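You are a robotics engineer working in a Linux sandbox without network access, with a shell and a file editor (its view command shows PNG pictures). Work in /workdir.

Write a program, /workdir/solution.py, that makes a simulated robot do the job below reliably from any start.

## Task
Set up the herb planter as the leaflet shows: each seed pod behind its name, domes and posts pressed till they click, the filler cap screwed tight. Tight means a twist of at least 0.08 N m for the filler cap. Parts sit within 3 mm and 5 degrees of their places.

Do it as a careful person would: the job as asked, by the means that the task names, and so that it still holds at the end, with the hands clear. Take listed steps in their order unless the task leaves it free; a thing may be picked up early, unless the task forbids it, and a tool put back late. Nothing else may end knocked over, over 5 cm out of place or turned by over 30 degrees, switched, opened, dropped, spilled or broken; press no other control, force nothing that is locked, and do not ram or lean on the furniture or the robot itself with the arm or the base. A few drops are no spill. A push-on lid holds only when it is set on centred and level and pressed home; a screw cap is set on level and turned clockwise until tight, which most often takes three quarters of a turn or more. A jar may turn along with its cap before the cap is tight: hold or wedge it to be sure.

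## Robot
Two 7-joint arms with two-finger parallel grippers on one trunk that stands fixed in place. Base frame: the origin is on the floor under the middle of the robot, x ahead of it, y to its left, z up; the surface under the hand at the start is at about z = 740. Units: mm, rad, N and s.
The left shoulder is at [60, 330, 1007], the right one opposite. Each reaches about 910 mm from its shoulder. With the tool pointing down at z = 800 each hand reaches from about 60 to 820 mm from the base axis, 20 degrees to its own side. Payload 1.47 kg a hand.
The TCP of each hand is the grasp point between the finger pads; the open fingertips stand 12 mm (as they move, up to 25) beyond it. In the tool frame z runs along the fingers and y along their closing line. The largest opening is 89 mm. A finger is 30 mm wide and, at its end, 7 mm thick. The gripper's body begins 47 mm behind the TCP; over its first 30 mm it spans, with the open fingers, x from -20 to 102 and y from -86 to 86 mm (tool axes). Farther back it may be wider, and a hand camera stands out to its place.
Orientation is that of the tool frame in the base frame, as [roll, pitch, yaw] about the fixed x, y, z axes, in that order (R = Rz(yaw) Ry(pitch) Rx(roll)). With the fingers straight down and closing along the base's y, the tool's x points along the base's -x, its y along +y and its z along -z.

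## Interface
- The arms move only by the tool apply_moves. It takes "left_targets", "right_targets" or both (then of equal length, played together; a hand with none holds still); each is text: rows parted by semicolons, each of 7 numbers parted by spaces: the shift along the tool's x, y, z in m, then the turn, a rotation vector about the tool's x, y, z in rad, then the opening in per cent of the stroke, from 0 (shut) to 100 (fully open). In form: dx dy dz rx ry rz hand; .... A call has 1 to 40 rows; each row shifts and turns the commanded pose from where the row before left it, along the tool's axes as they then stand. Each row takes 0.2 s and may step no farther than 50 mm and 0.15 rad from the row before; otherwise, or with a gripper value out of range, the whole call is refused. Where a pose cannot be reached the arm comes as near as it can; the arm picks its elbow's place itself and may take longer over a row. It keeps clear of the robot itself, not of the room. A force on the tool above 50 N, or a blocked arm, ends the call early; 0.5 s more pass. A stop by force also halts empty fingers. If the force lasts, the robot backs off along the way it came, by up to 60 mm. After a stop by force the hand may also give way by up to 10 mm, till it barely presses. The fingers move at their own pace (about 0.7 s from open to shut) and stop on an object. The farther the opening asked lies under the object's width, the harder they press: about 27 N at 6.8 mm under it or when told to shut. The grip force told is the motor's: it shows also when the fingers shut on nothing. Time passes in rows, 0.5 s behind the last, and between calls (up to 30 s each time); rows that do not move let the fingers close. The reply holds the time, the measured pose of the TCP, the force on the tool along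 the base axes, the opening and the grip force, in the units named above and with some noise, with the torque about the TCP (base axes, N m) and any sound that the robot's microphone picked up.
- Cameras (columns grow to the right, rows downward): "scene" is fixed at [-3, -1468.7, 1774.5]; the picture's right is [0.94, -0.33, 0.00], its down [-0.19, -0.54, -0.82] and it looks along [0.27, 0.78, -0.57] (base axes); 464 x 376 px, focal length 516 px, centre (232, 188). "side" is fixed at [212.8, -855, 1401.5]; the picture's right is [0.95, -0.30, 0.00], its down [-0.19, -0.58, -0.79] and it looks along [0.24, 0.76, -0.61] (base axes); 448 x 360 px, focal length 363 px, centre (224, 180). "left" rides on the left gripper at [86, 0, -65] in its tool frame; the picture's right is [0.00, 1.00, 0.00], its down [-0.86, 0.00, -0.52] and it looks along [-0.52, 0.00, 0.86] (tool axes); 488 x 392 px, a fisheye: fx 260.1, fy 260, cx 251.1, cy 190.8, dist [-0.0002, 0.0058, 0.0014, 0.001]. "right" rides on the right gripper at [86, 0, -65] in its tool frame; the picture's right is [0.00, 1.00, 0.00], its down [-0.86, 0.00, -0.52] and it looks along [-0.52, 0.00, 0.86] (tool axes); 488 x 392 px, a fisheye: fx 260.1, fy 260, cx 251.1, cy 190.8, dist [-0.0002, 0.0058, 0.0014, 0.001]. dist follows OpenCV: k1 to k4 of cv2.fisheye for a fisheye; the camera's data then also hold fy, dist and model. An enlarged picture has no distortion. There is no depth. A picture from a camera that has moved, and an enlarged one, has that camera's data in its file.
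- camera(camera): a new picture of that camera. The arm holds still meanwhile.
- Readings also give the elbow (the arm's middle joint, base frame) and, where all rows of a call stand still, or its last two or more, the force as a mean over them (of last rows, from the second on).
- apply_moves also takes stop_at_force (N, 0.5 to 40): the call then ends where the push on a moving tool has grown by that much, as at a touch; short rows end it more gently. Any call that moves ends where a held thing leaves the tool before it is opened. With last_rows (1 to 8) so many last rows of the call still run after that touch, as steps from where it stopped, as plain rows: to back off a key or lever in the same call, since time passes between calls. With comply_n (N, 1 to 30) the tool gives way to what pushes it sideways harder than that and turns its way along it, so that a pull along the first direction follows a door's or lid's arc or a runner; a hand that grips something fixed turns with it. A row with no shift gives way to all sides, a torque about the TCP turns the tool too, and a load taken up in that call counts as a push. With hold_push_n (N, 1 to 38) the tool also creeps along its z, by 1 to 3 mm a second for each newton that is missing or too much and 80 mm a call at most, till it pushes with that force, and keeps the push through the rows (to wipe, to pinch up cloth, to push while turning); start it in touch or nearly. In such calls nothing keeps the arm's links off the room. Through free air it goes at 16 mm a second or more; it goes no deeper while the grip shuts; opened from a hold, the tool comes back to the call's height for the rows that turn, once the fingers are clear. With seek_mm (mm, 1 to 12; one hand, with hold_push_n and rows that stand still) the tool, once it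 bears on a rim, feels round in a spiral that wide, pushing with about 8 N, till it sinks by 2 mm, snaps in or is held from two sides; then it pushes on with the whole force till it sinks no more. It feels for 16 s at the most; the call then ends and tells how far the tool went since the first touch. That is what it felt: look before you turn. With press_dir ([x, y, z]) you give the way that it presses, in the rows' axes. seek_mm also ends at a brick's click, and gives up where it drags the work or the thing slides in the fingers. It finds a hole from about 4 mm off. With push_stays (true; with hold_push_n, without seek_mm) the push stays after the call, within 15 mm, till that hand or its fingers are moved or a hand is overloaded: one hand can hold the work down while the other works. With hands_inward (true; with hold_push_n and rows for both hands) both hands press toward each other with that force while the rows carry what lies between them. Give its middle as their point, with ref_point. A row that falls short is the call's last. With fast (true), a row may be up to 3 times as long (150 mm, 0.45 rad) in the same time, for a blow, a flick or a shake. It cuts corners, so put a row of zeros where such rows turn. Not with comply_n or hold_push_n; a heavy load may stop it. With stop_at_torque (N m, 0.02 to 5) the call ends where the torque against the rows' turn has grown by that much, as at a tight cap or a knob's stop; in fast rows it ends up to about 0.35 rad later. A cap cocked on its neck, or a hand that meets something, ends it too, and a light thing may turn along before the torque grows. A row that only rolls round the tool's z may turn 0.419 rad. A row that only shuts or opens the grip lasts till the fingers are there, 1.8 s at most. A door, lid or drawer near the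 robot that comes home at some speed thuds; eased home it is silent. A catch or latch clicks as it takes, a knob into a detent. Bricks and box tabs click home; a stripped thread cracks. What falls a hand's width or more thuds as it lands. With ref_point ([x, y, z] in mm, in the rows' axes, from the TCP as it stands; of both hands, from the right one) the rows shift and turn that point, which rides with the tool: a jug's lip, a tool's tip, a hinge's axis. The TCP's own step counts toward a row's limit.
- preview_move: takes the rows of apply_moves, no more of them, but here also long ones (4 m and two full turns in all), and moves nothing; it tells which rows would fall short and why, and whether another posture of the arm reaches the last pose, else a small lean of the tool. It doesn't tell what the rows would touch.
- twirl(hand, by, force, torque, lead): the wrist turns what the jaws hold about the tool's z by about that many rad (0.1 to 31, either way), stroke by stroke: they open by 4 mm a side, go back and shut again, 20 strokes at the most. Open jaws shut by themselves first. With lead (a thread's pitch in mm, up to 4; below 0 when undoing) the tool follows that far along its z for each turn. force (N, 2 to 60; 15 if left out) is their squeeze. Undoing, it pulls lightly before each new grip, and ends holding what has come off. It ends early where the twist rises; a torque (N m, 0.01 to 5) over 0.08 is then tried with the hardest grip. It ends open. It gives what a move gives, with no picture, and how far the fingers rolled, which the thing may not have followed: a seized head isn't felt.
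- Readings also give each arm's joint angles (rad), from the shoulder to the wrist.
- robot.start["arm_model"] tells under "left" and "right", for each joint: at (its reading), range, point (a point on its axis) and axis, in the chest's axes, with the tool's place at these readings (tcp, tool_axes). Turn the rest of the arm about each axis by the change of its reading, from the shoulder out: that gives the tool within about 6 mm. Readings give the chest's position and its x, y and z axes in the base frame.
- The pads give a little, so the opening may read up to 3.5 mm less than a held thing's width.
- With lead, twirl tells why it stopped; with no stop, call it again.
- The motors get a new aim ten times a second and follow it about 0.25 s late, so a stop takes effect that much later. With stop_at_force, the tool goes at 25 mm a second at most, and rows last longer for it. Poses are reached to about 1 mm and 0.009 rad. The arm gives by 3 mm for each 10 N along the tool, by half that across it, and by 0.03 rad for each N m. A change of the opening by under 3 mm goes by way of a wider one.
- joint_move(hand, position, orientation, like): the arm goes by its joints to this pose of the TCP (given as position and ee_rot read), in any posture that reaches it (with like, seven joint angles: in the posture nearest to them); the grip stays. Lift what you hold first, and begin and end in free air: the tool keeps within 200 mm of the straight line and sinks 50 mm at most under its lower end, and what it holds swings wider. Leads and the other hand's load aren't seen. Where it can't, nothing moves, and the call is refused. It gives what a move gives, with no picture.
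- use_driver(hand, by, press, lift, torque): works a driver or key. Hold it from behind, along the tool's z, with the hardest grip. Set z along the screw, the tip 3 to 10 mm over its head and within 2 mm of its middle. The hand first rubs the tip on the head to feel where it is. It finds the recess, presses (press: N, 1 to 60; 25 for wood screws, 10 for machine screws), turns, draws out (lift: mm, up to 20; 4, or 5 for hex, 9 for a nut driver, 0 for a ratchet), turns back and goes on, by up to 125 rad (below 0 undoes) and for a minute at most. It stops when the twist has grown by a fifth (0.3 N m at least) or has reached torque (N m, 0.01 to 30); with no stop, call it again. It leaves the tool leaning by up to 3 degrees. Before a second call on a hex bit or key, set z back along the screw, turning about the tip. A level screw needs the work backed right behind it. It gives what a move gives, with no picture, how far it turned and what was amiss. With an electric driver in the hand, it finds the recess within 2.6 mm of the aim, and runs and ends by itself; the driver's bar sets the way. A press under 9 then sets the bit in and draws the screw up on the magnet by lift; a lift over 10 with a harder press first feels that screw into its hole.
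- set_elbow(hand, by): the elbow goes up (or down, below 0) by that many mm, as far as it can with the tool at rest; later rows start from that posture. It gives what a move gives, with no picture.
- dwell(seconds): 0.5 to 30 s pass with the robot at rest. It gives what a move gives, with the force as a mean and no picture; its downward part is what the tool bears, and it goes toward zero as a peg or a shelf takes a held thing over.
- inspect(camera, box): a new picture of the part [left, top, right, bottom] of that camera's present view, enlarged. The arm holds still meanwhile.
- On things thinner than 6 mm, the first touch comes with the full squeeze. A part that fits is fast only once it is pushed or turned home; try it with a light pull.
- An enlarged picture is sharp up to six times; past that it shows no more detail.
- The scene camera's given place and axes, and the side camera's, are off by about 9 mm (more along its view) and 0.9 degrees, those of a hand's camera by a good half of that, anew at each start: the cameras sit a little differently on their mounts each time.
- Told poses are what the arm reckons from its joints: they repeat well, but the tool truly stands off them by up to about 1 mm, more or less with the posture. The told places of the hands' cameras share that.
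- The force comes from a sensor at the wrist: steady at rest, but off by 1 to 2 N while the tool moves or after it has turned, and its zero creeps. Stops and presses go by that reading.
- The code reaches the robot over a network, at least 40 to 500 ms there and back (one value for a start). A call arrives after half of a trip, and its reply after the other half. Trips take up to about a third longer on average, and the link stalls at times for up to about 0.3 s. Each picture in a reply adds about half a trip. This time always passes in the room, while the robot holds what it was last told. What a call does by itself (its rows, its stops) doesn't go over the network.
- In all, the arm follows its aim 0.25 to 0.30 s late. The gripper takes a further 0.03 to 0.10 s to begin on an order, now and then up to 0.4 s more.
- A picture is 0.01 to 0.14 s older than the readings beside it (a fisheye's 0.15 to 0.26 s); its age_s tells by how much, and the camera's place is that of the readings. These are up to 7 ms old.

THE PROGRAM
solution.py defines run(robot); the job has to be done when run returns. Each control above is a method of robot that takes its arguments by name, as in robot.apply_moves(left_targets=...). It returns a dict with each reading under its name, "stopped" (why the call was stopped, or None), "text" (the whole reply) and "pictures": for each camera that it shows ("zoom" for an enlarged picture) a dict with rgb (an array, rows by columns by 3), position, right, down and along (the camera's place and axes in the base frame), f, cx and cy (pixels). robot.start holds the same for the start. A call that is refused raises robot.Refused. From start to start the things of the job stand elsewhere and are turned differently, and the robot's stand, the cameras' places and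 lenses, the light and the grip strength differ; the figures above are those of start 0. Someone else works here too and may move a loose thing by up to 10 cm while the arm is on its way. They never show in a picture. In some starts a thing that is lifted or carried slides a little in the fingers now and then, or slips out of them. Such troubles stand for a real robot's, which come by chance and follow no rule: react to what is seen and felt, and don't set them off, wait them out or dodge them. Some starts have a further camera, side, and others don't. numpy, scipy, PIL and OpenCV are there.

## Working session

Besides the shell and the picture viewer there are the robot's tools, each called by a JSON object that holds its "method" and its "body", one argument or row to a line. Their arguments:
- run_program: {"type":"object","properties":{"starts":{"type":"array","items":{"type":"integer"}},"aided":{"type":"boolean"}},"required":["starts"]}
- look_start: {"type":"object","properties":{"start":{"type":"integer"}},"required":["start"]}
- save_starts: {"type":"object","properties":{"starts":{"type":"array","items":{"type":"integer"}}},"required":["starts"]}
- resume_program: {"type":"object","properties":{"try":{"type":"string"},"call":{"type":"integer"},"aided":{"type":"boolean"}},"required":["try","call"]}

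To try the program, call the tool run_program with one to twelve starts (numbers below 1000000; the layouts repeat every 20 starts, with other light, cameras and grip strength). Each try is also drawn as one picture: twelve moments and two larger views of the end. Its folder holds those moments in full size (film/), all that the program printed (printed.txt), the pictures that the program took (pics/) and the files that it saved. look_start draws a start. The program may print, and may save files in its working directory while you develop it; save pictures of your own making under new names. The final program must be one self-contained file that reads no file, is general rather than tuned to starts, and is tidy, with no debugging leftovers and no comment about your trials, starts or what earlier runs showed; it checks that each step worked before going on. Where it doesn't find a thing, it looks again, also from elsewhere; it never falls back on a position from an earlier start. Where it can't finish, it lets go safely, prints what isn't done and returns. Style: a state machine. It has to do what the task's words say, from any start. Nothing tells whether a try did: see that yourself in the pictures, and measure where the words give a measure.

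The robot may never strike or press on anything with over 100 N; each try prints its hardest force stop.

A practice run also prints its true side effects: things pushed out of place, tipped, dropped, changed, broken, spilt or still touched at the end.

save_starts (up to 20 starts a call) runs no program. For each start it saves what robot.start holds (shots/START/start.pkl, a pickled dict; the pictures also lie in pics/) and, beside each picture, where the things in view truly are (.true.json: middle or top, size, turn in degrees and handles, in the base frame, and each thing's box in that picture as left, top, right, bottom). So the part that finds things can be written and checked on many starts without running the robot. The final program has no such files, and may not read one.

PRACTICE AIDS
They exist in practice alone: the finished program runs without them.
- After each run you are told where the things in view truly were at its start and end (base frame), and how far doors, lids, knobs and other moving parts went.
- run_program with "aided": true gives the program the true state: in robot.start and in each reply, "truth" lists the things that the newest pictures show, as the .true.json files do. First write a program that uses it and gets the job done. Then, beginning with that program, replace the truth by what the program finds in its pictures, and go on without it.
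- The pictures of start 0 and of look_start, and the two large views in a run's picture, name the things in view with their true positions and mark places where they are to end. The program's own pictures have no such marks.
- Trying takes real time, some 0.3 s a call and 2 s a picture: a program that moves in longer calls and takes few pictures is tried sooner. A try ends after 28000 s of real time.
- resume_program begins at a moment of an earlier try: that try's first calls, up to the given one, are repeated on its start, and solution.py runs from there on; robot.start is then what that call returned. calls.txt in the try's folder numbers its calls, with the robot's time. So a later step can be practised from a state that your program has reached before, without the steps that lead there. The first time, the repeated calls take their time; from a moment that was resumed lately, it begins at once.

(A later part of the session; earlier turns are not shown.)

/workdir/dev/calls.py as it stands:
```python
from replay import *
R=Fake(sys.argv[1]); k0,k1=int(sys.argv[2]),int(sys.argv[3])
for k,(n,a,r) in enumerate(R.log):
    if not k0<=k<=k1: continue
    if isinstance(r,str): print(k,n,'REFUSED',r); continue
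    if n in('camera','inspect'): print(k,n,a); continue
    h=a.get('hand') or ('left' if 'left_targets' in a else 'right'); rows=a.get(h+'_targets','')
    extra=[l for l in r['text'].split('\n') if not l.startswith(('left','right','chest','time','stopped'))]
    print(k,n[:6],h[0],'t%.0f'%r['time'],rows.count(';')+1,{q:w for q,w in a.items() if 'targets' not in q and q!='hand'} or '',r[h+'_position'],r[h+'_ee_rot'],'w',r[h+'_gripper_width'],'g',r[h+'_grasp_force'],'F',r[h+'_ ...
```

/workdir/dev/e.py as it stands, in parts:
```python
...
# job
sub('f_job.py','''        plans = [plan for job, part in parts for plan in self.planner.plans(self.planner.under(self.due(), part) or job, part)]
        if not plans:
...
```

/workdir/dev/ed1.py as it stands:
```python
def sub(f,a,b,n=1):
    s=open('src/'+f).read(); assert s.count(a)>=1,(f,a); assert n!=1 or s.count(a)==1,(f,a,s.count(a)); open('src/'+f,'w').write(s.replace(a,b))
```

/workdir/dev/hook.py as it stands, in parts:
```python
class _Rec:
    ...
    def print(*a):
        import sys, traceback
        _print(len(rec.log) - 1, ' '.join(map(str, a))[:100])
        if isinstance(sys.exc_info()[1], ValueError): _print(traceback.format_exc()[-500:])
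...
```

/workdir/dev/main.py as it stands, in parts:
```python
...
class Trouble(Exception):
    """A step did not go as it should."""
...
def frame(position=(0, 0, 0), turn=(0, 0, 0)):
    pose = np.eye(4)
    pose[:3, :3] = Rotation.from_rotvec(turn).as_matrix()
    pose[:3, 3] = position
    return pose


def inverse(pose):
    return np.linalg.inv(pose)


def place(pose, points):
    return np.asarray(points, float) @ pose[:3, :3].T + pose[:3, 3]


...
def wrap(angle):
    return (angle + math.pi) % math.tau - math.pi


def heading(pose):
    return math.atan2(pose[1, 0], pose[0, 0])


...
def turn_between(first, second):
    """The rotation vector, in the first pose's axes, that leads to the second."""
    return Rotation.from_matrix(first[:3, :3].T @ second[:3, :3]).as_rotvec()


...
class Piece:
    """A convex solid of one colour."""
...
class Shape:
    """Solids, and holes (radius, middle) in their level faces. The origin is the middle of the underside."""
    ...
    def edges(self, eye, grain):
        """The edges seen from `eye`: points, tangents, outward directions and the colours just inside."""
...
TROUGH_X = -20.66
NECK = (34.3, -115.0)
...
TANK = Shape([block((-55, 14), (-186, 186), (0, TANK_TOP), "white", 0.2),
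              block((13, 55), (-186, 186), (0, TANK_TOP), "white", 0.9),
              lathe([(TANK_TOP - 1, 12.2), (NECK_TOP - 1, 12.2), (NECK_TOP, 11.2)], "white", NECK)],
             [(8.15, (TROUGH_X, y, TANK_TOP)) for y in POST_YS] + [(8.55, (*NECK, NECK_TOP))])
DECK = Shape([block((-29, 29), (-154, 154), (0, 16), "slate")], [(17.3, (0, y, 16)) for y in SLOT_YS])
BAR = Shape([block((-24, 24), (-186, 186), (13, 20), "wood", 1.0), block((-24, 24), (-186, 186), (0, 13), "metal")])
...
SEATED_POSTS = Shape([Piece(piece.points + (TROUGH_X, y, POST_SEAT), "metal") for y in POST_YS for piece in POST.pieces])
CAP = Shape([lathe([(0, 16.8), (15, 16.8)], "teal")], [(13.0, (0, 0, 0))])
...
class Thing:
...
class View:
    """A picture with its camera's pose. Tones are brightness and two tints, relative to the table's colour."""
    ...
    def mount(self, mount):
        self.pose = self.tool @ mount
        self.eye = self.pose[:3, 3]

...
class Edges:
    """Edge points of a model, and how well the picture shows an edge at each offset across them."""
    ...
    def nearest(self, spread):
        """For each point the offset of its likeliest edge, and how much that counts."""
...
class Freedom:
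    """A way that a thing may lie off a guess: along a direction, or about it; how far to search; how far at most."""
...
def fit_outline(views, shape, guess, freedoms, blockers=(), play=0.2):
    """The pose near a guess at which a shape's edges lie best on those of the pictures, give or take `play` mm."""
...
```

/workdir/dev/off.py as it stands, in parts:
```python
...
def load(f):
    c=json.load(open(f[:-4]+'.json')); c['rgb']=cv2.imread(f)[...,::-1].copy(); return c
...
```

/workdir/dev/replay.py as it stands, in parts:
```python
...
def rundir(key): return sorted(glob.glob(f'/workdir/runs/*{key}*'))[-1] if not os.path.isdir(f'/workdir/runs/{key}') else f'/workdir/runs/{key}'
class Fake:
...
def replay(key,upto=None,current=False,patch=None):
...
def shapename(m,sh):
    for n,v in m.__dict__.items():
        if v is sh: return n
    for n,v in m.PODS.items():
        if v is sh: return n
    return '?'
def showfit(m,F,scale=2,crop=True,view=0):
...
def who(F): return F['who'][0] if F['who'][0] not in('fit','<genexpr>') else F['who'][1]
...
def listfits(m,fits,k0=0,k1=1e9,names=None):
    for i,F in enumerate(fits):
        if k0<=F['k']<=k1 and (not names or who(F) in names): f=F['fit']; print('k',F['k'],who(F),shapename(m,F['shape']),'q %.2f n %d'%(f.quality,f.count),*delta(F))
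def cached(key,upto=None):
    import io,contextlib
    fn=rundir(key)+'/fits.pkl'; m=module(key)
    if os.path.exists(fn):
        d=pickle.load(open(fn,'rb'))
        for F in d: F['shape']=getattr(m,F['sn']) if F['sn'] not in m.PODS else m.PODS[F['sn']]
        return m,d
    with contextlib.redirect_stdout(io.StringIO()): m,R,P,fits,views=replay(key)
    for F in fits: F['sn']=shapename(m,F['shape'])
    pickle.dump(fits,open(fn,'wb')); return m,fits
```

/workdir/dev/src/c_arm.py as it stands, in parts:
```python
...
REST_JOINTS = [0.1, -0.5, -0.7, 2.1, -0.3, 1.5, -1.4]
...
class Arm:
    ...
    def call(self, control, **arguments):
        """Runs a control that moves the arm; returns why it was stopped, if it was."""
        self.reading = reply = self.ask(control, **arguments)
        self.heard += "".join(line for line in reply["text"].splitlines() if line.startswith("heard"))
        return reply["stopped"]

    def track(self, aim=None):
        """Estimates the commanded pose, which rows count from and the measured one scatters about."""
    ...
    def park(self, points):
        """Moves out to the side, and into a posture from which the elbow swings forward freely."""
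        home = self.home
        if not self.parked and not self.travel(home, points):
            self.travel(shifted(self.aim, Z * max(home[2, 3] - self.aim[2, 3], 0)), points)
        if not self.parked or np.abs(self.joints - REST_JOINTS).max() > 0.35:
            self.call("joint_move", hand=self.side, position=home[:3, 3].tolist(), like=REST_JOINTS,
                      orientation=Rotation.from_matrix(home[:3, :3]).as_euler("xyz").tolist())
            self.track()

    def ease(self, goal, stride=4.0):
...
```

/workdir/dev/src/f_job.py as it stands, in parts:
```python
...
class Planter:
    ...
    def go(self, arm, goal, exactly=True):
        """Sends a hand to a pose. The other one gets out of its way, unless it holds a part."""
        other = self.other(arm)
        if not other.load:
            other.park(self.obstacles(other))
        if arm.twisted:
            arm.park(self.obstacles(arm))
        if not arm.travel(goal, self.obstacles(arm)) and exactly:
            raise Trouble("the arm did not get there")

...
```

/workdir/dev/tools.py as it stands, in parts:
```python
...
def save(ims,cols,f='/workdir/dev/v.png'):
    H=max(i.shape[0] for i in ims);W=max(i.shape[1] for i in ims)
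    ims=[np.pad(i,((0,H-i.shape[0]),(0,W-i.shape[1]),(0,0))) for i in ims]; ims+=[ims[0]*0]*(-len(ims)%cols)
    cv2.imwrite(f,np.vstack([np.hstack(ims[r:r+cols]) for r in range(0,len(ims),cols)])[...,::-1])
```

```bash
cd /workdir/dev; export OMP_NUM_THREADS=1; python - <<'E'
from ed1 import sub
sub('c_arm.py','''            self.call("joint_move", hand=self.side, position=home[:3, 3].tolist(), like=REST_JOINTS,
                      orientation=Rotation.from_matrix(home[:3, :3]).as_euler("xyz").tolist())
            self.track()
''','''            with suppress(Trouble):
                self.call("joint_move", hand=self.side, position=home[:3, 3].tolist(), like=REST_JOINTS,
                          orientation=Rotation.from_matrix(home[:3, :3]).as_euler("xyz").tolist())
                self.track()
        if not self.parked:
            raise Trouble("the arm cannot get out of the way")
''')
sub('f_job.py','''        if arm.twisted:
''','''        if arm.twisted and not arm.load:
''')
E
python calls.py 018_start28 50 84 | cut -c1-210
cat > fw.py <<'E'
# fw.py RUN upto [who]: fits up to a call
from replay import *
import io,contextlib
with contextlib.redirect_stdout(io.StringIO()): m,R,P,fits,views=replay(sys.argv[1],int(sys.argv[2]))
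for F in fits: F['sn']=shapename(m,F['shape'])
pickle.dump(fits,open(rundir(sys.argv[1])+'/fits.pkl','wb'))
listfits(m,fits,int(sys.argv[3]),1e9,sys.argv[4].split(',') if len(sys.argv)>4 else None)
E
(python fw.py 018_start28 90 44 > a.log; python fw.py 018_start37 110 44 >> a.log) & python fw.py 018_start30 112 44 > b.log; wait; cat a.log b.log | grep -v "identify\|search\|gone\|calibrate"
```

```text
50 apply_ l t180 8 {'stop_at_force': 5} [278.1, 29.0, 781.0] [3.136, 0.0, -1.611] w 72.0 g 0.0 F [-0.2, 0.0, 0.0] Tz 0.0  
51 apply_ l t181 2  [279.1, 28.9, 780.4] [3.136, 0.0, -1.611] w 72.0 g 0.1 F [-0.1, -0.1, 0.1] Tz 0.0  
52 apply_ l t183 5 {'stop_at_force': 5} [279.2, 29.0, 767.8] [-3.138, 0.0, -1.611] w 72.0 g 0.1 F [-0.1, 0.1, 0.0] Tz 0.0  
53 apply_ l t184 2  [279.3, 29.1, 768.2] [-3.138, 0.0, -1.611] w 58.0 g 26.9 F [-0.2, 0.1, 0.1] Tz 0.0  
54 apply_ l t186 4  [279.3, 29.0, 836.3] [-3.138, 0.0, -1.611] w 58.0 g 26.4 F [0.0, -0.1, -1.2] Tz -0.01  
55 apply_ l t188 9  [414.8, -8.3, 855.7] [-3.138, 0.0, -1.455] w 58.0 g 26.6 F [0.0, -0.1, -0.9] Tz 0.0  
56 camera {'camera': 'left'}
57 apply_ r t194 23  [405.7, -230.2, 970.0] [3.136, 0.332, -1.761] w 88.8 g 0.0 F [-1.0, -1.6, -1.3] Tz -0.03  
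58 inspect {'camera': 'right', 'box': [179, 105, 298, 225]}
59 inspect {'camera': 'right', 'box': [247, 226, 331, 310]}
60 apply_ r t198 9  [313.2, -185.0, 958.5] [3.142, 0.419, -2.559] w 88.8 g 0.1 F [-1.3, -3.4, -2.7] Tz 0.13  
61 inspect {'camera': 'right', 'box': [161, 123, 272, 234]}
62 inspect {'camera': 'right', 'box': [340, 186, 424, 270]}
63 apply_ l t201 4  [413.1, -7.9, 830.6] [-3.138, 0.0, -1.455] w 58.0 g 27.2 F [0.0, -0.3, -1.2] Tz 0.0  
64 apply_ l t202 5 {'stop_at_force': 5} [414.1, -7.9, 826.0] [-3.138, 0.0, -1.454] w 58.0 g 27.0 F [-0.2, 1.0, -0.7] Tz 0.0 stopped in row 3 (left hand): the force on the tool changed by as much as w 
65 dwell r t204 1 {'seconds': 1.0} [313.2, -184.9, 958.7] [3.142, 0.419, -2.559] w 88.8 g 0.0 F [-1.6, -3.4, -2.9] Tz 0.13  
66 dwell r t206 1 {'seconds': 1.0} [313.2, -184.9, 958.7] [3.142, 0.419, -2.559] w 88.8 g 0.1 F [-1.8, -3.3, -3.0] Tz 0.12  
67 apply_ r t207 2  [313.2, -184.9, 958.7] [3.142, 0.419, -2.559] w 88.8 g 0.1 F [-1.6, -3.4, -2.9] Tz 0.13  
68 apply_ r t210 7 {'stop_at_force': 15} [290.1, -200.6, 1020.3] [3.142, 0.419, -2.559] w 88.8 g 0.1 F [-0.1, 0.2, -0.3] Tz -0.03  
69 apply_ l t213 5 {'stop_at_force': 15} [413.8, -8.4, 871.5] [-3.136, 0.0, -1.456] w 58.0 g 27.3 F [0.0, -0.1, -1.0] Tz 0.0  
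70 apply_ r t216 12  [447.7, -245.3, 1006.7] [3.14, 0.195, -1.43] w 88.8 g 0.0 F [1.3, 2.4, 2.2] Tz 0.04  
71 camera {'camera': 'right'}
72 apply_ r t220 9  [339.9, -206.8, 1007.0] [3.14, 0.194, -2.426] w 88.8 g 0.0 F [0.2, 0.2, 0.6] Tz 0.0  
73 camera {'camera': 'right'}
74 apply_ r t228 27  [329.8, -579.4, 1080.4] [-3.14, 0.0, 0.942] w 88.8 g 0.0 F [1.6, 2.4, 2.8] Tz 0.0  
75 apply_ l t236 33  [750.4, 220.6, 835.7] [3.14, -0.001, 1.534] w 58.0 g 27.0 F [0.0, 0.0, -0.8] Tz -0.01  
76 apply_ l t240 19 {'stop_at_force': 4} [749.6, 221.5, 778.3] [-3.138, 0.0, 1.531] w 58.0 g 27.1 F [-0.4, 0.3, -0.7] Tz -0.08 stopped in row 17 (left hand): the force on the tool changed by as much as  
77 apply_ l t242 2  [749.7, 221.4, 778.3] [-3.138, 0.0, 1.531] w 68.4 g 0.1 F [0.2, 0.1, -0.4] Tz 0.0  
78 apply_ l t243 4  [750.2, 220.9, 845.8] [-3.138, 0.0, 1.531] w 68.4 g 0.2 F [-0.3, 0.3, -0.3] Tz 0.01  
79 apply_ l t251 36  [600.5, 7.3, 1044.4] [3.14, -0.372, -2.189] w 88.8 g 0.1 F [-0.1, 0.1, 0.1] Tz 0.01  
80 camera {'camera': 'left'}
81 apply_ l t256 16  [639.1, -120.4, 1044.4] [3.138, -0.372, -0.246] w 88.8 g 0.0 F [0.2, -0.2, -0.1] Tz 0.01  
82 camera {'camera': 'left'}
83 apply_ l t258 7  [622.4, 78.2, 1043.5] [-3.14, -0.457, -0.248] w 88.8 g 0.1 F [0.3, -0.1, 0.1] Tz 0.0  
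84 camera {'camera': 'left'}
k 46 check CAP q 0.88 n 205 d [-0.8 -0.   0.3] r [0. 0. 0.]
k 49 find DECK q 0.98 n 259 d [-0.1  0.4 -0. ] r [0. 0. 0.]
k 56 measure_load DECK q 0.80 n 252 d [-0.1  0.2 -0.2] r [3. 0. 0.]
k 56 measure_load DECK q 0.80 n 252 d [-0.1  0.2 -0.2] r [3. 0. 0.]
k 62 watch TANK q 0.76 n 509 d [-0.6  1.  -0.8] r [2. 0. 0.]
k 62 watch DECK q 0.97 n 722 d [0.2 0.1 0.3] r [-3. -0.  0.]
k 73 locate_tank TANK q 0.91 n 270 d [-1.1  0.6  0.1] r [ 0.  0. -2.]
k 73 locate_tank TANK q 0.90 n 275 d [-0.3  5.   0.2] r [ 0.  0. 31.]
k 73 locate_tank TANK q 1.00 n 20 d [ 8. -2.  0.] r [  0.   0. -81.]
k 48 check CAP q 0.96 n 205 d [-1.4 -0.3 -0.9] r [0. 0. 0.]
k 51 find DECK q 0.98 n 264 d [ 0.3  0.4 -0. ] r [ 0.  0. -1.]
k 58 measure_load DECK q 0.95 n 283 d [ 0.1 -0.2 -0.2] r [ 2.  0. -0.]
k 58 measure_load DECK q 0.95 n 282 d [ 0.1 -0.2 -0.2] r [ 2.  0. -0.]
k 64 watch TANK q 0.75 n 508 d [-0.9 -0.3 -1.6] r [1. 0. 2.]
k 64 watch DECK q 0.95 n 737 d [-1.   0.4 -0.4] r [-1. -0.  2.]
k 75 locate_tank TANK q 0.84 n 263 d [-1.1 -0.5 -0.5] r [0. 0. 1.]
k 75 locate_tank TANK q 0.84 n 265 d [ 2.7  3.7 -0.5] r [ 0.  0. -7.]
k 75 locate_tank TANK q 0.19 n 279 d [6.1 8.4 0. ] r [ 0.  0. 26.]
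k 79 measure_load DECK q 0.94 n 283 d [ 0.1 -0.8 -1.1] r [ 2.  0. -0.]
k 79 measure_load DECK q 0.94 n 283 d [ 0.1 -0.8 -1.2] r [ 2.  0. -0.]
k 85 watch TANK q 0.74 n 514 d [-0.9 -0.8 -1.3] r [-1. -0. -1.]
k 85 watch DECK q 0.99 n 749 d [-0.2 -0.  -0.9] r [-4. -0. -0.]
k 90 check DECK q 0.91 n 265 d [-0.  -0.7 -0.1] r [2. 0. 0.]
k 94 find POT q 0.98 n 187 d [0.7 0.3 0.2] r [0. 0. 0.]
k 46 check CAP q 0.91 n 204 d [-0.9  0.4 -0.5] r [0. 0. 0.]
k 49 find DECK q 0.94 n 262 d [0.3 0.3 0.1] r [0. 0. 1.]
k 56 measure_load DECK q 0.90 n 276 d [-0.  -0.4 -1.1] r [4. 0. 1.]
k 56 measure_load DECK q 0.90 n 276 d [-0.  -0.4 -1.2] r [4. 0. 1.]
k 62 watch TANK q 0.71 n 485 d [-0.1  3.6 -1.5] r [ 4. -0. -3.]
k 62 watch DECK q 0.91 n 706 d [0.  2.3 0.5] r [ 0. -0.  2.]
k 73 locate_tank TANK q 0.90 n 259 d [-0.9  2.2 -0.5] r [ 0.  0. -3.]
k 73 locate_tank TANK q 0.89 n 259 d [-0.   9.2 -0.4] r [ 0.  0. -4.]
k 73 locate_tank TANK q 0.00 n 0 d [0. 0. 0.] r [0. 0. 0.]
k 76 measure_load DECK q 0.92 n 276 d [-0.1  1.  -1.8] r [ 7. -0. -4.]
k 76 measure_load DECK q 0.92 n 276 d [-0.1  1.1 -2. ] r [ 7. -0. -4.]
k 83 watch TANK q 0.64 n 491 d [ 0.  -4.4 -0.8] r [ 3. -0. -0.]
k 83 watch DECK q 0.78 n 702 d [0.5 2.1 0.3] r [ 1. -0.  2.]
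k 95 locate_tank TANK q 0.93 n 281 d [ 0.  -1.9 -0.5] r [ 0.  0. -2.]
k 95 locate_tank TANK q 0.92 n 282 d [-0.  12.3 -0.7] r [ 0.  0. -6.]
k 95 locate_tank TANK q 0.17 n 224 d [ 1.7 -0.2 -0. ] r [ 0.  0. -3.]
k 99 measure_load DECK q 0.56 n 286 d [-0.5 -0.8 -1.5] r [-4.  0.  0.]
k 99 measure_load DECK q 0.94 n 276 d [-0.5 -6.5 -1.3] r [ 1. -0. -1.]
k 105 watch TANK q 0.66 n 404 d [-0.7 -0.4  0.9] r [ 6. -0.  1.]
k 105 watch DECK q 0.92 n 726 d [0.  1.2 1.2] r [-2.  0. -1.]
k 110 check DECK q 0.78 n 260 d [-0.2 -2.  -1.4] r [ 5. -0. -0.]
```

```bash
cd /workdir/dev; ls ../runs/018_start30 | head -20; export OMP_NUM_THREADS=1; cat > dk.py <<'E'
from replay import *
for d in sorted(glob.glob('/workdir/runs/018*')):
    R=Fake(os.path.basename(d)); 
    for k,(n,a,r) in enumerate(R.log[:130]):
        if n=='apply_moves' and a.get('stop_at_force')==5:
            h='left' if 'left_targets' in a else 'right'
            if abs(r[h+'_gripper_width']-58)<1.5 and r[h+'_grasp_force']>10: print(d[-2:],k,h[0],r[h+'_position'],r[h+'_ee_rot'],'F',r[h+'_ft_force'],'T',r[h+'_wrist_torque'],(r['stopped'] or '')[:17])
E
python dk.py; python calls.py 018_start36 36 48 | cut -c1-220;  python calls.py 018_start31 48 55 | cut -c1-220; python calls.py 018_start35 70 76 | cut -c1-220
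```

```text
calls.txt
film
film.png
fits.pkl
log.pkl
pics
printed.txt
solution.py
28 64 l [414.1, -7.9, 826.0] [-3.138, 0.0, -1.454] F [-0.2, 1.0, -0.7] T [-0.03, 0.0, 0.0] stopped in row 3 
28 114 l [413.8, -7.6, 822.8] [3.14, 0.002, -1.445] F [-0.6, 0.8, 5.4] T [0.4, 0.02, 0.15] 
29 68 l [412.4, -59.6, 824.6] [-3.14, -0.003, -1.543] F [-0.2, 0.7, 0.7] T [-0.23, 0.02, -0.02] stopped in row 5 
30 64 l [400.8, -117.0, 829.8] [-3.141, -0.002, -1.576] F [0.0, -0.1, -0.7] T [0.01, 0.0, 0.0] stopped in row 3 
30 85 l [399.3, -123.2, 826.4] [3.138, -0.023, -1.574] F [0.2, 0.2, 0.7] T [0.09, 0.07, 0.04] stopped in row 5 
30 107 l [399.1, -117.8, 823.7] [3.14, -0.005, -1.575] F [-0.4, 1.0, 0.9] T [-0.37, 0.03, -0.05] stopped in row 5 
31 93 r [420.8, -96.2, 823.5] [-3.14, 0.003, 1.543] F [-1.3, 0.1, 1.1] T [0.27, 0.01, 0.23] stopped in row 5 
32 66 l [494.8, -32.3, 822.2] [3.141, 0.0, -1.602] F [-0.4, 0.0, -0.1] T [-0.07, 0.0, -0.05] stopped in row 5 
33 64 l [381.1, -115.9, 823.0] [3.142, -0.005, -1.574] F [0.0, 0.1, -0.6] T [-0.04, -0.01, 0.02] stopped in row 5 
34 63 r [567.1, 12.5, 823.6] [-3.14, -0.005, 1.574] F [-0.4, 0.4, -0.4] T [0.01, 0.0, 0.06] stopped in row 5 
35 66 l [405.1, -5.3, 823.0] [3.141, 0.0, -1.491] F [-0.1, -0.1, -0.4] T [-0.07, 0.0, 0.0] stopped in row 5 
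36 77 l [446.2, -10.3, 822.2] [3.138, -0.003, -1.567] F [-1.2, -0.3, 0.9] T [-0.37, 0.02, -0.28] stopped in row 5 
37 66 l [573.4, -8.6, 828.1] [-3.14, 0.003, -1.494] F [-0.7, 0.0, -0.5] T [0.0, -0.05, 0.0] stopped in row 4 
37 87 l [573.1, -8.4, 823.6] [-3.14, 0.004, -1.494] F [0.0, 0.0, -0.6] T [-0.09, -0.04, 0.02] stopped in row 5 
38 64 l [537.4, -45.6, 822.7] [-3.14, 0.001, -1.506] F [0.1, 0.4, -0.6] T [-0.09, 0.04, -0.01] stopped in row 5 
39 63 r [460.5, 37.1, 823.5] [3.14, -0.002, 1.473] F [-1.0, -0.8, 0.4] T [0.17, 0.01, 0.13] stopped in row 5 
36 apply_ r t87 2  [498.8, -411.9, 767.3] [-3.14, 0.002, 0.26] w 33.9 g 27.8 F [0.3, 0.2, 0.2] Tz 0.0  
37 apply_ r t89 4  [498.5, -411.6, 834.7] [-3.14, 0.002, 0.26] w 33.9 g 27.7 F [0.1, 0.0, -0.2] Tz -0.01  
38 apply_ r t92 10  [500.7, -124.7, 865.6] [-3.138, 0.002, 0.26] w 33.9 g 27.2 F [-0.1, 0.0, 0.0] Tz 0.0  
39 inspect {'camera': 'right', 'box': [196, 206, 299, 309]}
40 inspect {'camera': 'right', 'box': [153, 122, 340, 310]}
41 apply_ r t94 4  [500.6, -124.9, 840.5] [-3.138, 0.002, 0.26] w 33.9 g 27.6 F [0.0, 0.0, 0.1] Tz 0.0  
42 apply_ r t96 12 {'stop_at_force': 4} [501.1, -124.6, 836.1] [-3.138, 0.0, 0.26] w 33.6 g 27.9 F [-0.1, 0.1, 0.3] Tz -0.01 stopped in row 6 (right hand): the force on the tool changed by as much as  
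43 dwell r t97 1 {'seconds': 1.0} [500.7, -124.9, 835.6] [-3.138, 0.002, 0.26] w 33.6 g 27.3 F [0.0, -0.1, -0.2] Tz -0.02  
44 dwell r t99 1 {'seconds': 1.0} [500.7, -124.9, 835.6] [-3.138, 0.002, 0.26] w 33.6 g 27.7 F [0.0, 0.0, -0.2] Tz -0.01  
45 apply_ r t101 5 {'stop_at_force': 15} [500.8, -124.6, 880.3] [-3.138, 0.002, 0.26] w 33.6 g 28.0 F [-0.2, 0.2, -0.1] Tz 0.0  
46 apply_ l t106 20  [463.6, 234.2, 1009.2] [-3.14, 0.187, 1.43] w 88.8 g 0.1 F [0.8, 0.4, 0.8] Tz -0.04  
47 camera {'camera': 'left'}
48 apply_ l t109 9  [352.0, 193.4, 1008.7] [-3.138, 0.187, 2.426] w 88.8 g 0.1 F [0.5, 0.1, 0.3] Tz -0.02  
48 inspect {'camera': 'right', 'box': [187, 132, 297, 242]}
49 apply_ r t175 13  [330.2, -580.8, 1079.9] [-3.138, 0.002, 0.941] w 43.7 g 0.1 F [0.0, -0.2, -0.3] Tz 0.0  
50 apply_ l t180 21  [303.9, -137.5, 839.5] [-3.14, -0.004, -1.763] w 72.0 g 0.1 F [-0.6, -1.0, 0.0] Tz 0.03  
51 camera {'camera': 'left'}
52 apply_ l t184 9 {'stop_at_force': 5} [303.3, -137.1, 783.3] [-3.14, -0.002, -1.764] w 72.0 g 0.0 F [0.1, 0.0, -0.2] Tz 0.01  
53 apply_ l t185 2  [303.3, -137.0, 782.6] [-3.14, -0.004, -1.764] w 72.0 g 0.1 F [0.2, -0.1, 0.1] Tz 0.01  
54 apply_ l t186 5 {'stop_at_force': 5} [303.6, -137.8, 774.5] [3.141, -0.002, -1.764] w 72.0 g 0.5 F [-0.3, 0.1, 1.1] Tz 0.0 stopped in row 5 (left hand): the force on the tool changed by as much as w 
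55 dwell r t188 1 {'seconds': 1.0} [330.3, -580.5, 1079.8] [-3.138, 0.002, 0.941] w 43.7 g 0.1 F [0.1, 0.3, -0.1] Tz 0.0  
70 apply_ l t233 17  [330.3, 580.3, 1079.4] [-3.141, 0.0, -0.948] w 68.4 g 0.1 F [0.0, -0.1, -0.1] Tz 0.02  
71 apply_ r t240 30  [353.7, 256.8, 866.2] [-3.138, -0.002, 1.044] w 60.8 g 0.0 F [-0.3, 0.3, -0.6] Tz 0.0  
72 inspect {'camera': 'right', 'box': [154, 83, 322, 251]}
73 apply_ r t244 7 {'stop_at_force': 5} [353.9, 257.5, 821.8] [-3.138, 0.0, 1.044] w 60.8 g 0.1 F [-0.3, -0.2, 0.0] Tz 0.0  
74 apply_ r t245 2  [353.9, 257.6, 822.0] [-3.138, 0.0, 1.044] w 60.8 g 0.1 F [-0.2, -0.1, -0.3] Tz 0.0  
75 apply_ r t247 7 {'stop_at_force': 5} [354.2, 258.6, 805.9] [-3.136, 0.0, 1.044] w 60.8 g 0.2 F [0.1, -0.2, 1.2] Tz 0.0 stopped in row 7 (right hand): the force on the tool changed by as much as  
76 dwell r t250 1 {'seconds': 1.0} [354.2, 258.7, 806.0] [-3.138, 0.0, 1.044] w 60.8 g 0.1 F [-0.1, 0.1, 0.9] Tz 0.0  
```

```bash
cd /workdir/dev; export OMP_NUM_THREADS=1; python - <<'E'
from replay import *
m,fits=cached('018_start30')
Fs=[F for F in fits if who(F)=='watch' and F['sn']=='TANK'][:2]
ims=[cv2.resize(showfit(m,F,2,False,v),(400,400),interpolation=cv2.INTER_AREA) for F in Fs for v in range(4)]
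save(ims,4)
E
```

```text
(no output)
```

View /workdir/dev/v.png

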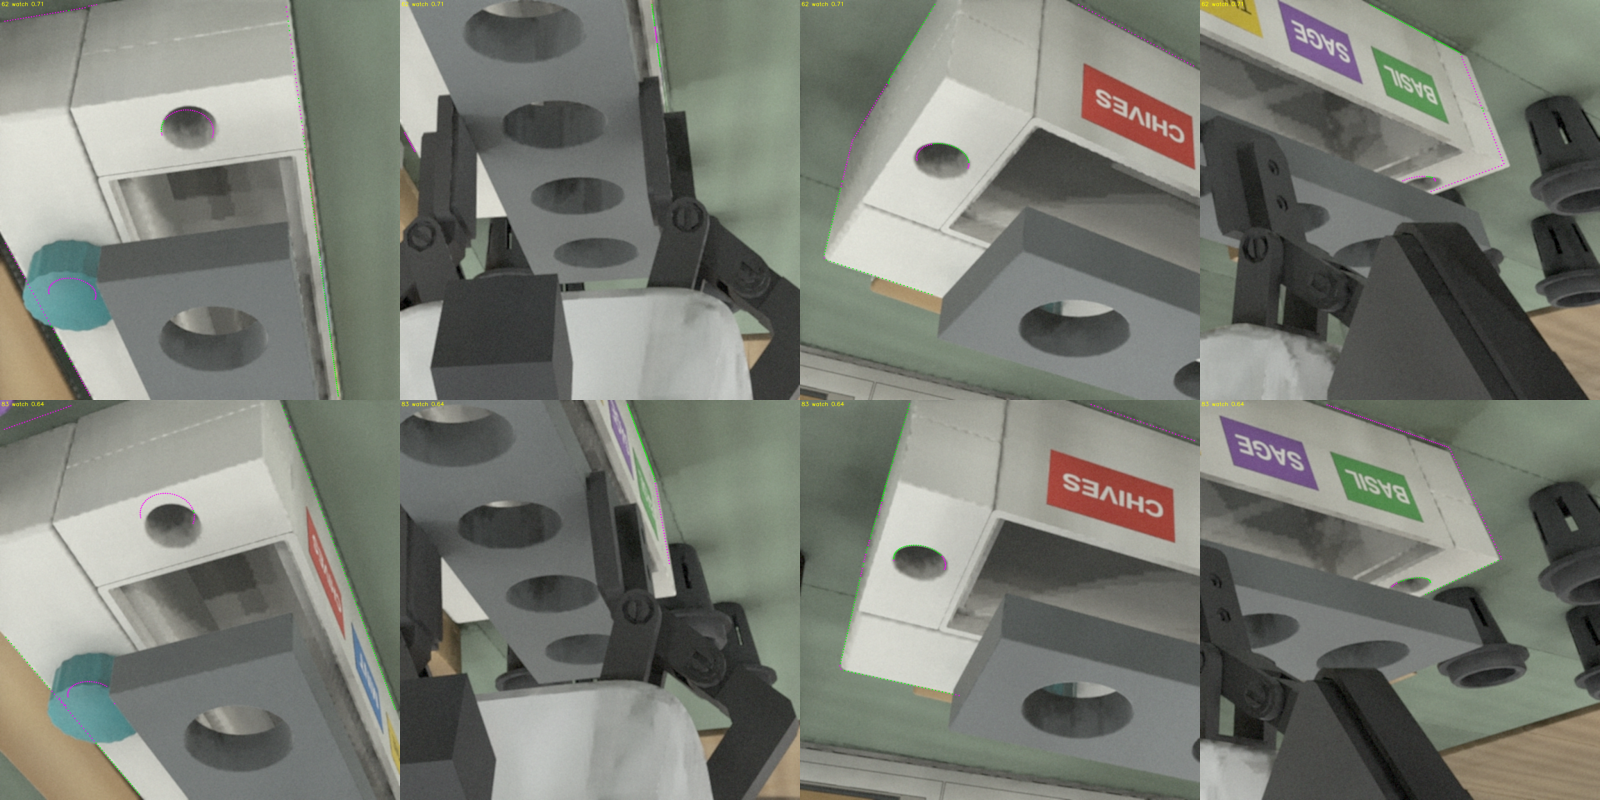

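```bash
cd /workdir/dev; export OMP_NUM_THREADS=1; cat > w0.py <<'E'
# caches the watch fits of whole runs
from replay import *
import io,contextlib
for run in sys.argv[1:]:
    with contextlib.redirect_stdout(io.StringIO()): m,R,P,fits,views=replay(run)
    for F in fits: F['sn']=shapename(m,F['shape'])
    pickle.dump(fits,open(rundir(run)+'/fits.pkl','wb')); print(run,len(fits),flush=True)
E
(python w0.py 018_start28 018_start29 018_start30 018_start31 018_start32 018_start33 > a.log 2>&1 &  python w0.py 018_start34 018_start35 018_start36 018_start37 018_start38 018_start39 > b.log 2>&1; wait); cat a.log b.log; du -sh ../runs/018*/fits.pkl | head -3; df -h /workdir | tail -1
```

```text
018_start28 223
018_start29 181
018_start30 190
018_start31 207
018_start32 183
018_start33 179
018_start34 182
018_start35 232
018_start36 217
018_start37 233
018_start38 178
018_start39 242
671M	../runs/018_start28/fits.pkl
587M	../runs/018_start29/fits.pkl
477M	../runs/018_start30/fits.pkl
/dev/vda        252G   22G   60G  27% /
```

```bash
cd /workdir/dev; export OMP_NUM_THREADS=1; cat > w1.py <<'E'
from replay import *
out=[]
for d in sorted(glob.glob('/workdir/runs/018*')):
    run=os.path.basename(d); m,fits=cached(run); W=[F for F in fits if who(F)=='watch']
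    for G,Pt in zip(W[::2],W[1::2]):
        out.append(dict(run=run,k=G['k'],sn=Pt['sn'],views=[(v.lens,v.tool,v.pose,v.width,v.tones) for v in G['views']],tank=G['guess'],part=Pt['guess'],
          body=([(p.points,p.colour) for p in G['blockers'][0].shape.pieces],G['blockers'][0].pose),old=(G['fit'].pose,Pt['fit'].pose,G['fit'].quality,Pt['fit'].quality)))
    del fits,W
pickle.dump(out,open('watch.pkl','wb'))
E
python w1.py; cat > w2.py <<'E'
from tools import *
def mk(w):
    V=[]
    for lens,tool,pose,width,tones in w['views']:
        v=View(lens,tool,inverse(tool)@pose,width); v.tones=tones; V.append(v)
    body=Thing('arm',Shape([Piece(*p) for p in w['body'][0]]),w['body'][1]); part=Thing('p',DECK if w['sn']=='DECK' else BAR,w['part'])
    guide=Thing('g',TANK if part.shape is DECK else SEATED_POSTS,w['tank']); cap=Thing('cap',CAP,w['tank']@frame((*NECK,60.5)))
    return V,body,part,guide,cap
def rel(tank,pose,w):
    d=inverse(tank)@pose; g=inverse(w['tank'])@w['part']
    return '(%5.1f %5.1f %5.1f |%5.1f %5.1f)'%(*(d[:3,3]-g[:3,3]),154*wrap(heading(d)-heading(g)),154*(d[2,1]/d[1,1]-g[2,1]/g[1,1]))
def partfit(V,part,bl):
    across,along,up=part.pose[:3,:3].T
    fr=[Freedom(across,4,3.0),Freedom(along,7,6.0),Freedom(up,4,3.0),Freedom(up,0.015,0.01,part.middle),Freedom(across,0.04,0.02,part.middle)]
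    return fit_outline(V,part.shape,part.pose,fr,bl,play=0.3)
if __name__=='__main__':
  for w in pickle.load(open('watch.pkl','rb')):
    V,body,part,guide,cap=mk(w); qs=[]; txt=''
    for pair in (V[:2],V[2:]):
        right,down,along=pair[0].pose[:3,:3].T; eye=pair[0].eye
        fr=[Freedom(right,0.02,0.006,eye),Freedom(down,0.02,0.006,eye),Freedom(along,0.01,0.006,eye),*(Freedom(a,0,1.5) for a in (X,Y,Z))]
        f=fit_outline(pair,guide.shape,guide.pose,fr,(body,part,cap),play=0.3); qs.append(f.quality)
        M=guide.pose@inverse(f.pose); txt+=' %s%s'%((1000*turn_between(pair[0].pose,M@pair[0].pose)).round(),(place(M,eye)-eye).round(1))
        for v in pair: v.mount(inverse(v.tool)@M@v.pose)
    f=partfit(V,part,(body,guide))
    print(w['run'][-2:],w['k'],w['sn'],'old',rel(w['old'][0],w['old'][1],w),'%.2f %.2f'%w['old'][2:],'new',rel(w['tank'],f.pose,w),'%.2f %.2f %.2f'%(*qs,f.quality),txt if len(sys.argv)>1 else '')
E
python w2.py 1
```

```text
28 62 DECK old (  0.7  -0.8   1.1 | -0.0  -0.8) 0.76 0.97 new (  0.5  -0.8   1.3 |  0.3  -0.3) 0.85 0.71 0.89  [ 0.  0. -1.][ 0.6 -0.6  1.2] [ 0. -1. -1.][ 0.6 -0.7  0.7]
28 112 DECK old (  0.1  -0.4   1.0 | -0.3  -0.7) 0.65 0.94 new ( -0.1   1.1   0.9 |  0.1  -0.5) 0.97 0.58 0.81  [-0.  0.  0.][0.1 0.6 1.1] [-0.  1. -1.][-0.1 -0.6  0.7]
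28 392 BAR old (  0.1  -1.0   1.5 | -0.3  -0.6) 0.80 0.97 new (  0.3  -0.7   1.1 | -0.4  -0.4) 0.78 0.81 0.95  [-2.  0.  0.][-0.1  0.2  0.2] [-1. -1.  0.][-0.  -0.3  0.2]
29 66 DECK old (  0.5  -0.2   1.5 | -0.7  -1.0) 0.72 0.95 new (  0.2   1.8   1.2 |  0.7   0.1) 0.88 0.67 0.78  [-3. -1. -0.][ 0.7 -0.6  1.7] [-2. -0. -1.][ 0.4 -0.6  1.1]
29 346 BAR old (  0.2   0.4   1.6 | -0.3  -0.4) 0.81 0.97 new (  0.9   1.2  -0.8 | -0.4  -1.0) 0.81 0.76 0.81  [-2. -1.  1.][0.5 0.1 0.3] [0. 0. 0.][ 0.2 -0.7  0.2]
30 62 DECK old (  0.2  -1.1   1.9 |  0.7  -0.6) 0.71 0.91 new ( -0.2   2.2   2.7 |  0.9   0.6) 0.68 0.72 0.66  [-3.  1. -4.][ 0.6 -0.7  1.4] [ 3. -6. -9.][ 1.3 -1.   0.8]
30 83 DECK old (  0.5   6.6   1.2 |  0.3  -0.2) 0.64 0.78 new (  0.3   3.1   1.0 |  0.9   0.1) 0.84 0.56 0.75  [-1.  1. -0.][0.2 0.6 0.6] [-3.  5. -4.][-0.2  0.8  0.5]
30 105 DECK old (  0.7   1.9   0.4 | -0.3  -1.2) 0.66 0.92 new ( -0.1   1.0   0.8 |  0.3  -0.9) 0.99 0.55 0.77  [-2.  0. -2.][0.4 0.8 0.3] [ 3. -2. -4.][-0.1 -0.2  0.6]
31 91 DECK old (  1.0  -0.3   2.3 |  0.5   1.1) 0.72 0.80 new (  0.5  -0.6   2.1 | -0.3   0.8) 0.80 0.70 0.93  [0. 3. 1.][ 0.6 -0.4  1.7] [-1. -1. -0.][ 0.8 -0.6  0.2]
31 373 BAR old ( -0.9  -2.2   2.4 | -0.4   1.0) 0.77 0.85 new ( -0.6  -2.4   2.0 | -0.2   0.9) 0.66 0.78 0.87  [-1. -1. -1.][-0.1 -0.2  0.2] [ 0. -3. -2.][-0.3  0.2  0.1]
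32 64 DECK old ( -0.3   0.1   0.9 | -0.1  -0.6) 0.69 0.97 new ( -0.4  -0.4   1.2 | -0.1  -0.8) 0.88 0.59 0.65  [-4.  1.  1.][ 0.1 -1.1  0.5] [ 1. -2. -0.][0.4 0.3 0.1]
32 346 BAR old ( -0.2   1.2   1.2 | -1.0  -0.3) 0.86 0.97 new (  0.5   1.2   0.6 | -0.5   0.2) 0.79 0.86 0.95  [-1.  0. -1.][ 0.3 -0.1 -0. ] [-1. -1. -1.][0.  0.3 0.3]
33 62 DECK old (  0.6  -0.1   0.5 |  0.1  -0.8) 0.69 0.95 new ( -0.0   1.2   1.1 |  1.0   0.3) 0.83 0.66 0.77  [-2.  4. -5.][ 0.7 -0.8  0.4] [ 2.  1. -4.][ 0.3 -0.7  0.5]
33 343 BAR old (  0.1  -1.1   1.1 | -0.1  -0.4) 0.89 0.97 new (  0.4  -1.1   1.0 | -0.1  -0.4) 0.82 0.84 0.96  [ 1.  1. -0.][-0.2 -0.2 -0.2] [ 2.  1. -3.][-0.3 -0.7  0.2]
34 61 DECK old ( -0.4   0.8   0.7 |  0.2   1.4) 0.75 0.97 new ( -0.7   0.8   1.2 | -0.1   0.6) 0.89 0.58 0.85  [-3. -2.  2.][0.6 0.4 1.1] [-1. -2.  3.][0.2 0.8 1.3]
34 342 BAR old ( -0.5  -0.0   1.3 |  0.1   0.7) 0.82 0.86 new ( -0.2  -0.4   1.0 |  0.2   0.8) 0.78 0.84 0.89  [-2. -1. -0.][-0.1 -0.3  0.2] [-1. -1.  0.][-0.2  0.1  0.2]
35 64 DECK old (  0.7   0.2   0.5 | -0.6  -1.0) 0.74 0.98 new (  0.4   0.1   0.9 |  0.3  -0.2) 0.90 0.64 0.89  [1. 1. 1.][0.4 0.4 0.6] [ 3. -0. -3.][0.5 0.1 0.2]
35 378 BAR old (  0.4  -0.4   1.6 | -0.5  -0.4) 0.77 0.94 new (  0.4   0.3   1.0 | -0.3  -0.5) 0.71 0.82 0.88  [1. 2. 0.][-0.5  0.  -0.2] [ 2. -1. -1.][-0.1 -0.3 -0.1]
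36 75 DECK old ( -0.1   0.2   0.6 | -0.3  -0.5) 0.69 0.98 new ( -0.1   0.0   0.9 | -0.1  -0.2) 0.84 0.59 0.85  [0. 1. 1.][-0.1  0.2  0.1] [ 1. -0. -0.][-0.  -0.2  0.2]
36 391 BAR old (  0.5   0.5  -2.3 |  0.2   1.9) 0.85 0.90 new (  0.2   0.5   0.0 | -0.0  -0.2) 0.84 0.81 0.95  [-1. -0. -0.][ 0.  -0.2  0.1] [-1. -1.  1.][ 0.1 -0.3  0.1]
37 64 DECK old ( -0.1   0.8   1.2 |  0.0  -0.4) 0.75 0.95 new ( -0.4   0.7   1.3 |  0.7   0.2) 0.85 0.70 0.90  [-2. -1.  2.][0.4 0.1 1.3] [-2. -0. -1.][ 0.6 -0.   0.8]
37 85 DECK old (  0.8   0.6   0.4 |  0.1  -0.5) 0.74 0.99 new (  0.7   0.6   0.4 | -0.3  -0.6) 0.72 0.72 0.92  [-2. -1.  1.][ 0.  -0.   1.4] [-1.  1.  0.][0.9 0.4 0.8]
37 404 BAR old ( -0.3  -0.7   0.7 |  0.0  -0.1) 0.87 0.87 new ( -0.6  -0.9   1.4 | -0.3  -0.1) 0.87 0.77 0.82  [-1. -2. -0.][-0.5 -0.3  0.1] [-1. -2. -1.][-0.3 -0.7 -0. ]
38 62 DECK old ( -0.6  -0.2   0.3 |  0.1  -0.9) 0.74 0.99 new ( -0.5  -0.1   0.6 |  0.3  -0.3) 0.82 0.64 0.93  [0. 2. 1.][-0.1 -0.3  0.3] [2. 1. 0.][ 0.  -0.5  0.2]
38 343 BAR old (  0.2  -0.2   0.3 | -0.0  -0.3) 0.92 0.86 new (  0.2  -0.1   0.4 | -0.1  -0.3) 0.97 0.86 0.82  [-0.  0.  1.][-0.1 -0.1 -0. ] [-1. -1. -0.][-0.  -0.6 -0.1]
39 61 DECK old (  0.1   0.8   0.7 | -0.1   1.0) 0.77 0.97 new ( -0.2   0.6   1.2 | -0.7   0.2) 0.88 0.66 0.84  [-1. -1.  1.][0.4 0.8 1.3] [ 1. -0.  2.][0.3 0.7 0.8]
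39 378 BAR old (  0.0   0.8   0.8 | -0.2   0.6) 0.83 0.97 new (  0.3   0.4  -0.3 | -0.2   1.1) 0.76 0.85 0.89  [-0. -3.  0.][-0.3 -0.2  0. ] [ 3. -1.  0.][-0.3 -0.4 -0.6]
```

```bash
cd /workdir/dev; export OMP_NUM_THREADS=1; cat > w3.py <<'E'
from w2 import *
import collections
acc=collections.defaultdict(list)
for w in pickle.load(open('watch.pkl','rb')):
    if w['sn']!='DECK' or w['run'][-2:]=='30': continue
    V,body,part,guide,cap=mk(w); pose=w['tank']
    for i,v in enumerate(V):
        ed=TANK.edges(place(inverse(pose),v.eye),3/v.focal[0]); e=Edges(v,ed,pose,14,(body,part,cap))
        if len(e.points)<8: continue
        o,mer=e.nearest(8); loc=place(inverse(pose),e.points); sg=np.sign(place(inverse(pose),v.eye)[1])
        for p,oo,mm,s in zip(loc,o,mer,e.size):
            x,y,z=p; y*=sg
            if np.hypot(x-TROUGH_X,abs(y)-172)<9 and z>59: key='hole'+('near' if y>0 else 'far')+('+' if y>(172 if y>0 else -172)+4 else '-' if y<(172 if y>0 else -172)-4 else 'b' if x>TROUGH_X else 'f')
            else: key=('front' if x<-54 else 'back' if x>54 else '')+('near' if y>185 else 'far' if y<-185 else '')+('top' if z>59 else 'bot' if z<1 else '')
            if mm>0.25: acc[i,key].append((w['run'][-2:],oo*s))
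for k in sorted(acc):
    a=acc[k]; per=[np.median([x for r,x in a if r==run]) for run in sorted({r for r,x in a})]
    print(k,len(a),'%.2f +- %.2f'%(np.median(per),np.std(per)))
E
python w3.py
```

```text
(0, 'backtop') 543 -0.90 +- 1.02
(0, 'frontbot') 1562 -0.14 +- 0.92
(0, 'frontnear') 29 0.03 +- 0.00
(0, 'frontneartop') 1 -0.11 +- 0.00
(0, 'fronttop') 85 0.06 +- 0.00
(0, 'holenear+') 317 -0.51 +- 0.42
(0, 'holenear-') 14 -0.70 +- 0.56
(0, 'holenearb') 67 0.24 +- 0.63
(0, 'holenearf') 162 -1.13 +- 0.81
(0, 'nearbot') 286 -2.05 +- 0.52
(1, 'backfartop') 1 -2.51 +- 0.00
(1, 'backtop') 147 -0.80 +- 1.29
(1, 'fartop') 19 -1.48 +- 0.25
(1, 'frontbot') 658 -0.27 +- 1.17
(1, 'frontfar') 245 -0.55 +- 0.88
(1, 'frontfarbot') 11 -0.50 +- 1.44
(1, 'frontfartop') 1 0.42 +- 0.00
(1, 'fronttop') 35 -0.06 +- 0.00
(2, 'backnear') 479 -0.51 +- 0.29
(2, 'backneartop') 14 -1.24 +- 0.72
(2, 'backtop') 406 -0.61 +- 0.84
(2, 'frontbot') 514 -1.13 +- 0.84
(2, 'frontnear') 32 0.87 +- 0.00
(2, 'frontneartop') 1 0.71 +- 0.00
(2, 'holenear+') 226 -0.63 +- 0.62
(2, 'holenear-') 155 -0.33 +- 0.45
(2, 'holenearf') 150 -0.64 +- 0.81
(2, 'near') 60 -0.52 +- 0.59
(2, 'nearbot') 736 -0.65 +- 0.37
(2, 'neartop') 73 0.72 +- 0.00
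(3, 'fartop') 318 0.16 +- 1.25
(3, 'frontbot') 752 -1.07 +- 1.04
(3, 'frontfar') 499 -0.21 +- 0.70
(3, 'frontfarbot') 13 -1.37 +- 1.31
(3, 'frontfartop') 11 0.32 +- 1.06
(3, 'holefar+') 152 -0.23 +- 1.19
(3, 'holefar-') 19 -0.39 +- 0.67
(3, 'holefarf') 95 -0.85 +- 1.19
```

```bash
cd /workdir/dev; export OMP_NUM_THREADS=1; cat > w4.py <<'E'
from w2 import *
ims=[]
for w in pickle.load(open('watch.pkl','rb')):
    if w['sn']!='DECK' or w['run'][-2:] not in('36','38'): continue
    V,body,part,guide,cap=mk(w); pose=w['tank']
    for i in (0,2):
        v=V[i]; sc=780/v.size[0]; im=cv2.resize(v.lens['rgb'],None,fx=sc,fy=sc,interpolation=cv2.INTER_CUBIC)
        e=Edges(v,TANK.edges(place(inverse(pose),v.eye),5/v.focal[0]),pose,3,(body,part,cap))
        for p in e.pixels: cv2.circle(im,tuple(np.int32((p+.5)*sc*4-2)),4,(255,0,0),-1,cv2.LINE_AA,2)
        ims.append(im[:480])
save(ims,2)
E
python w4.py
```

```text
(no output)
```

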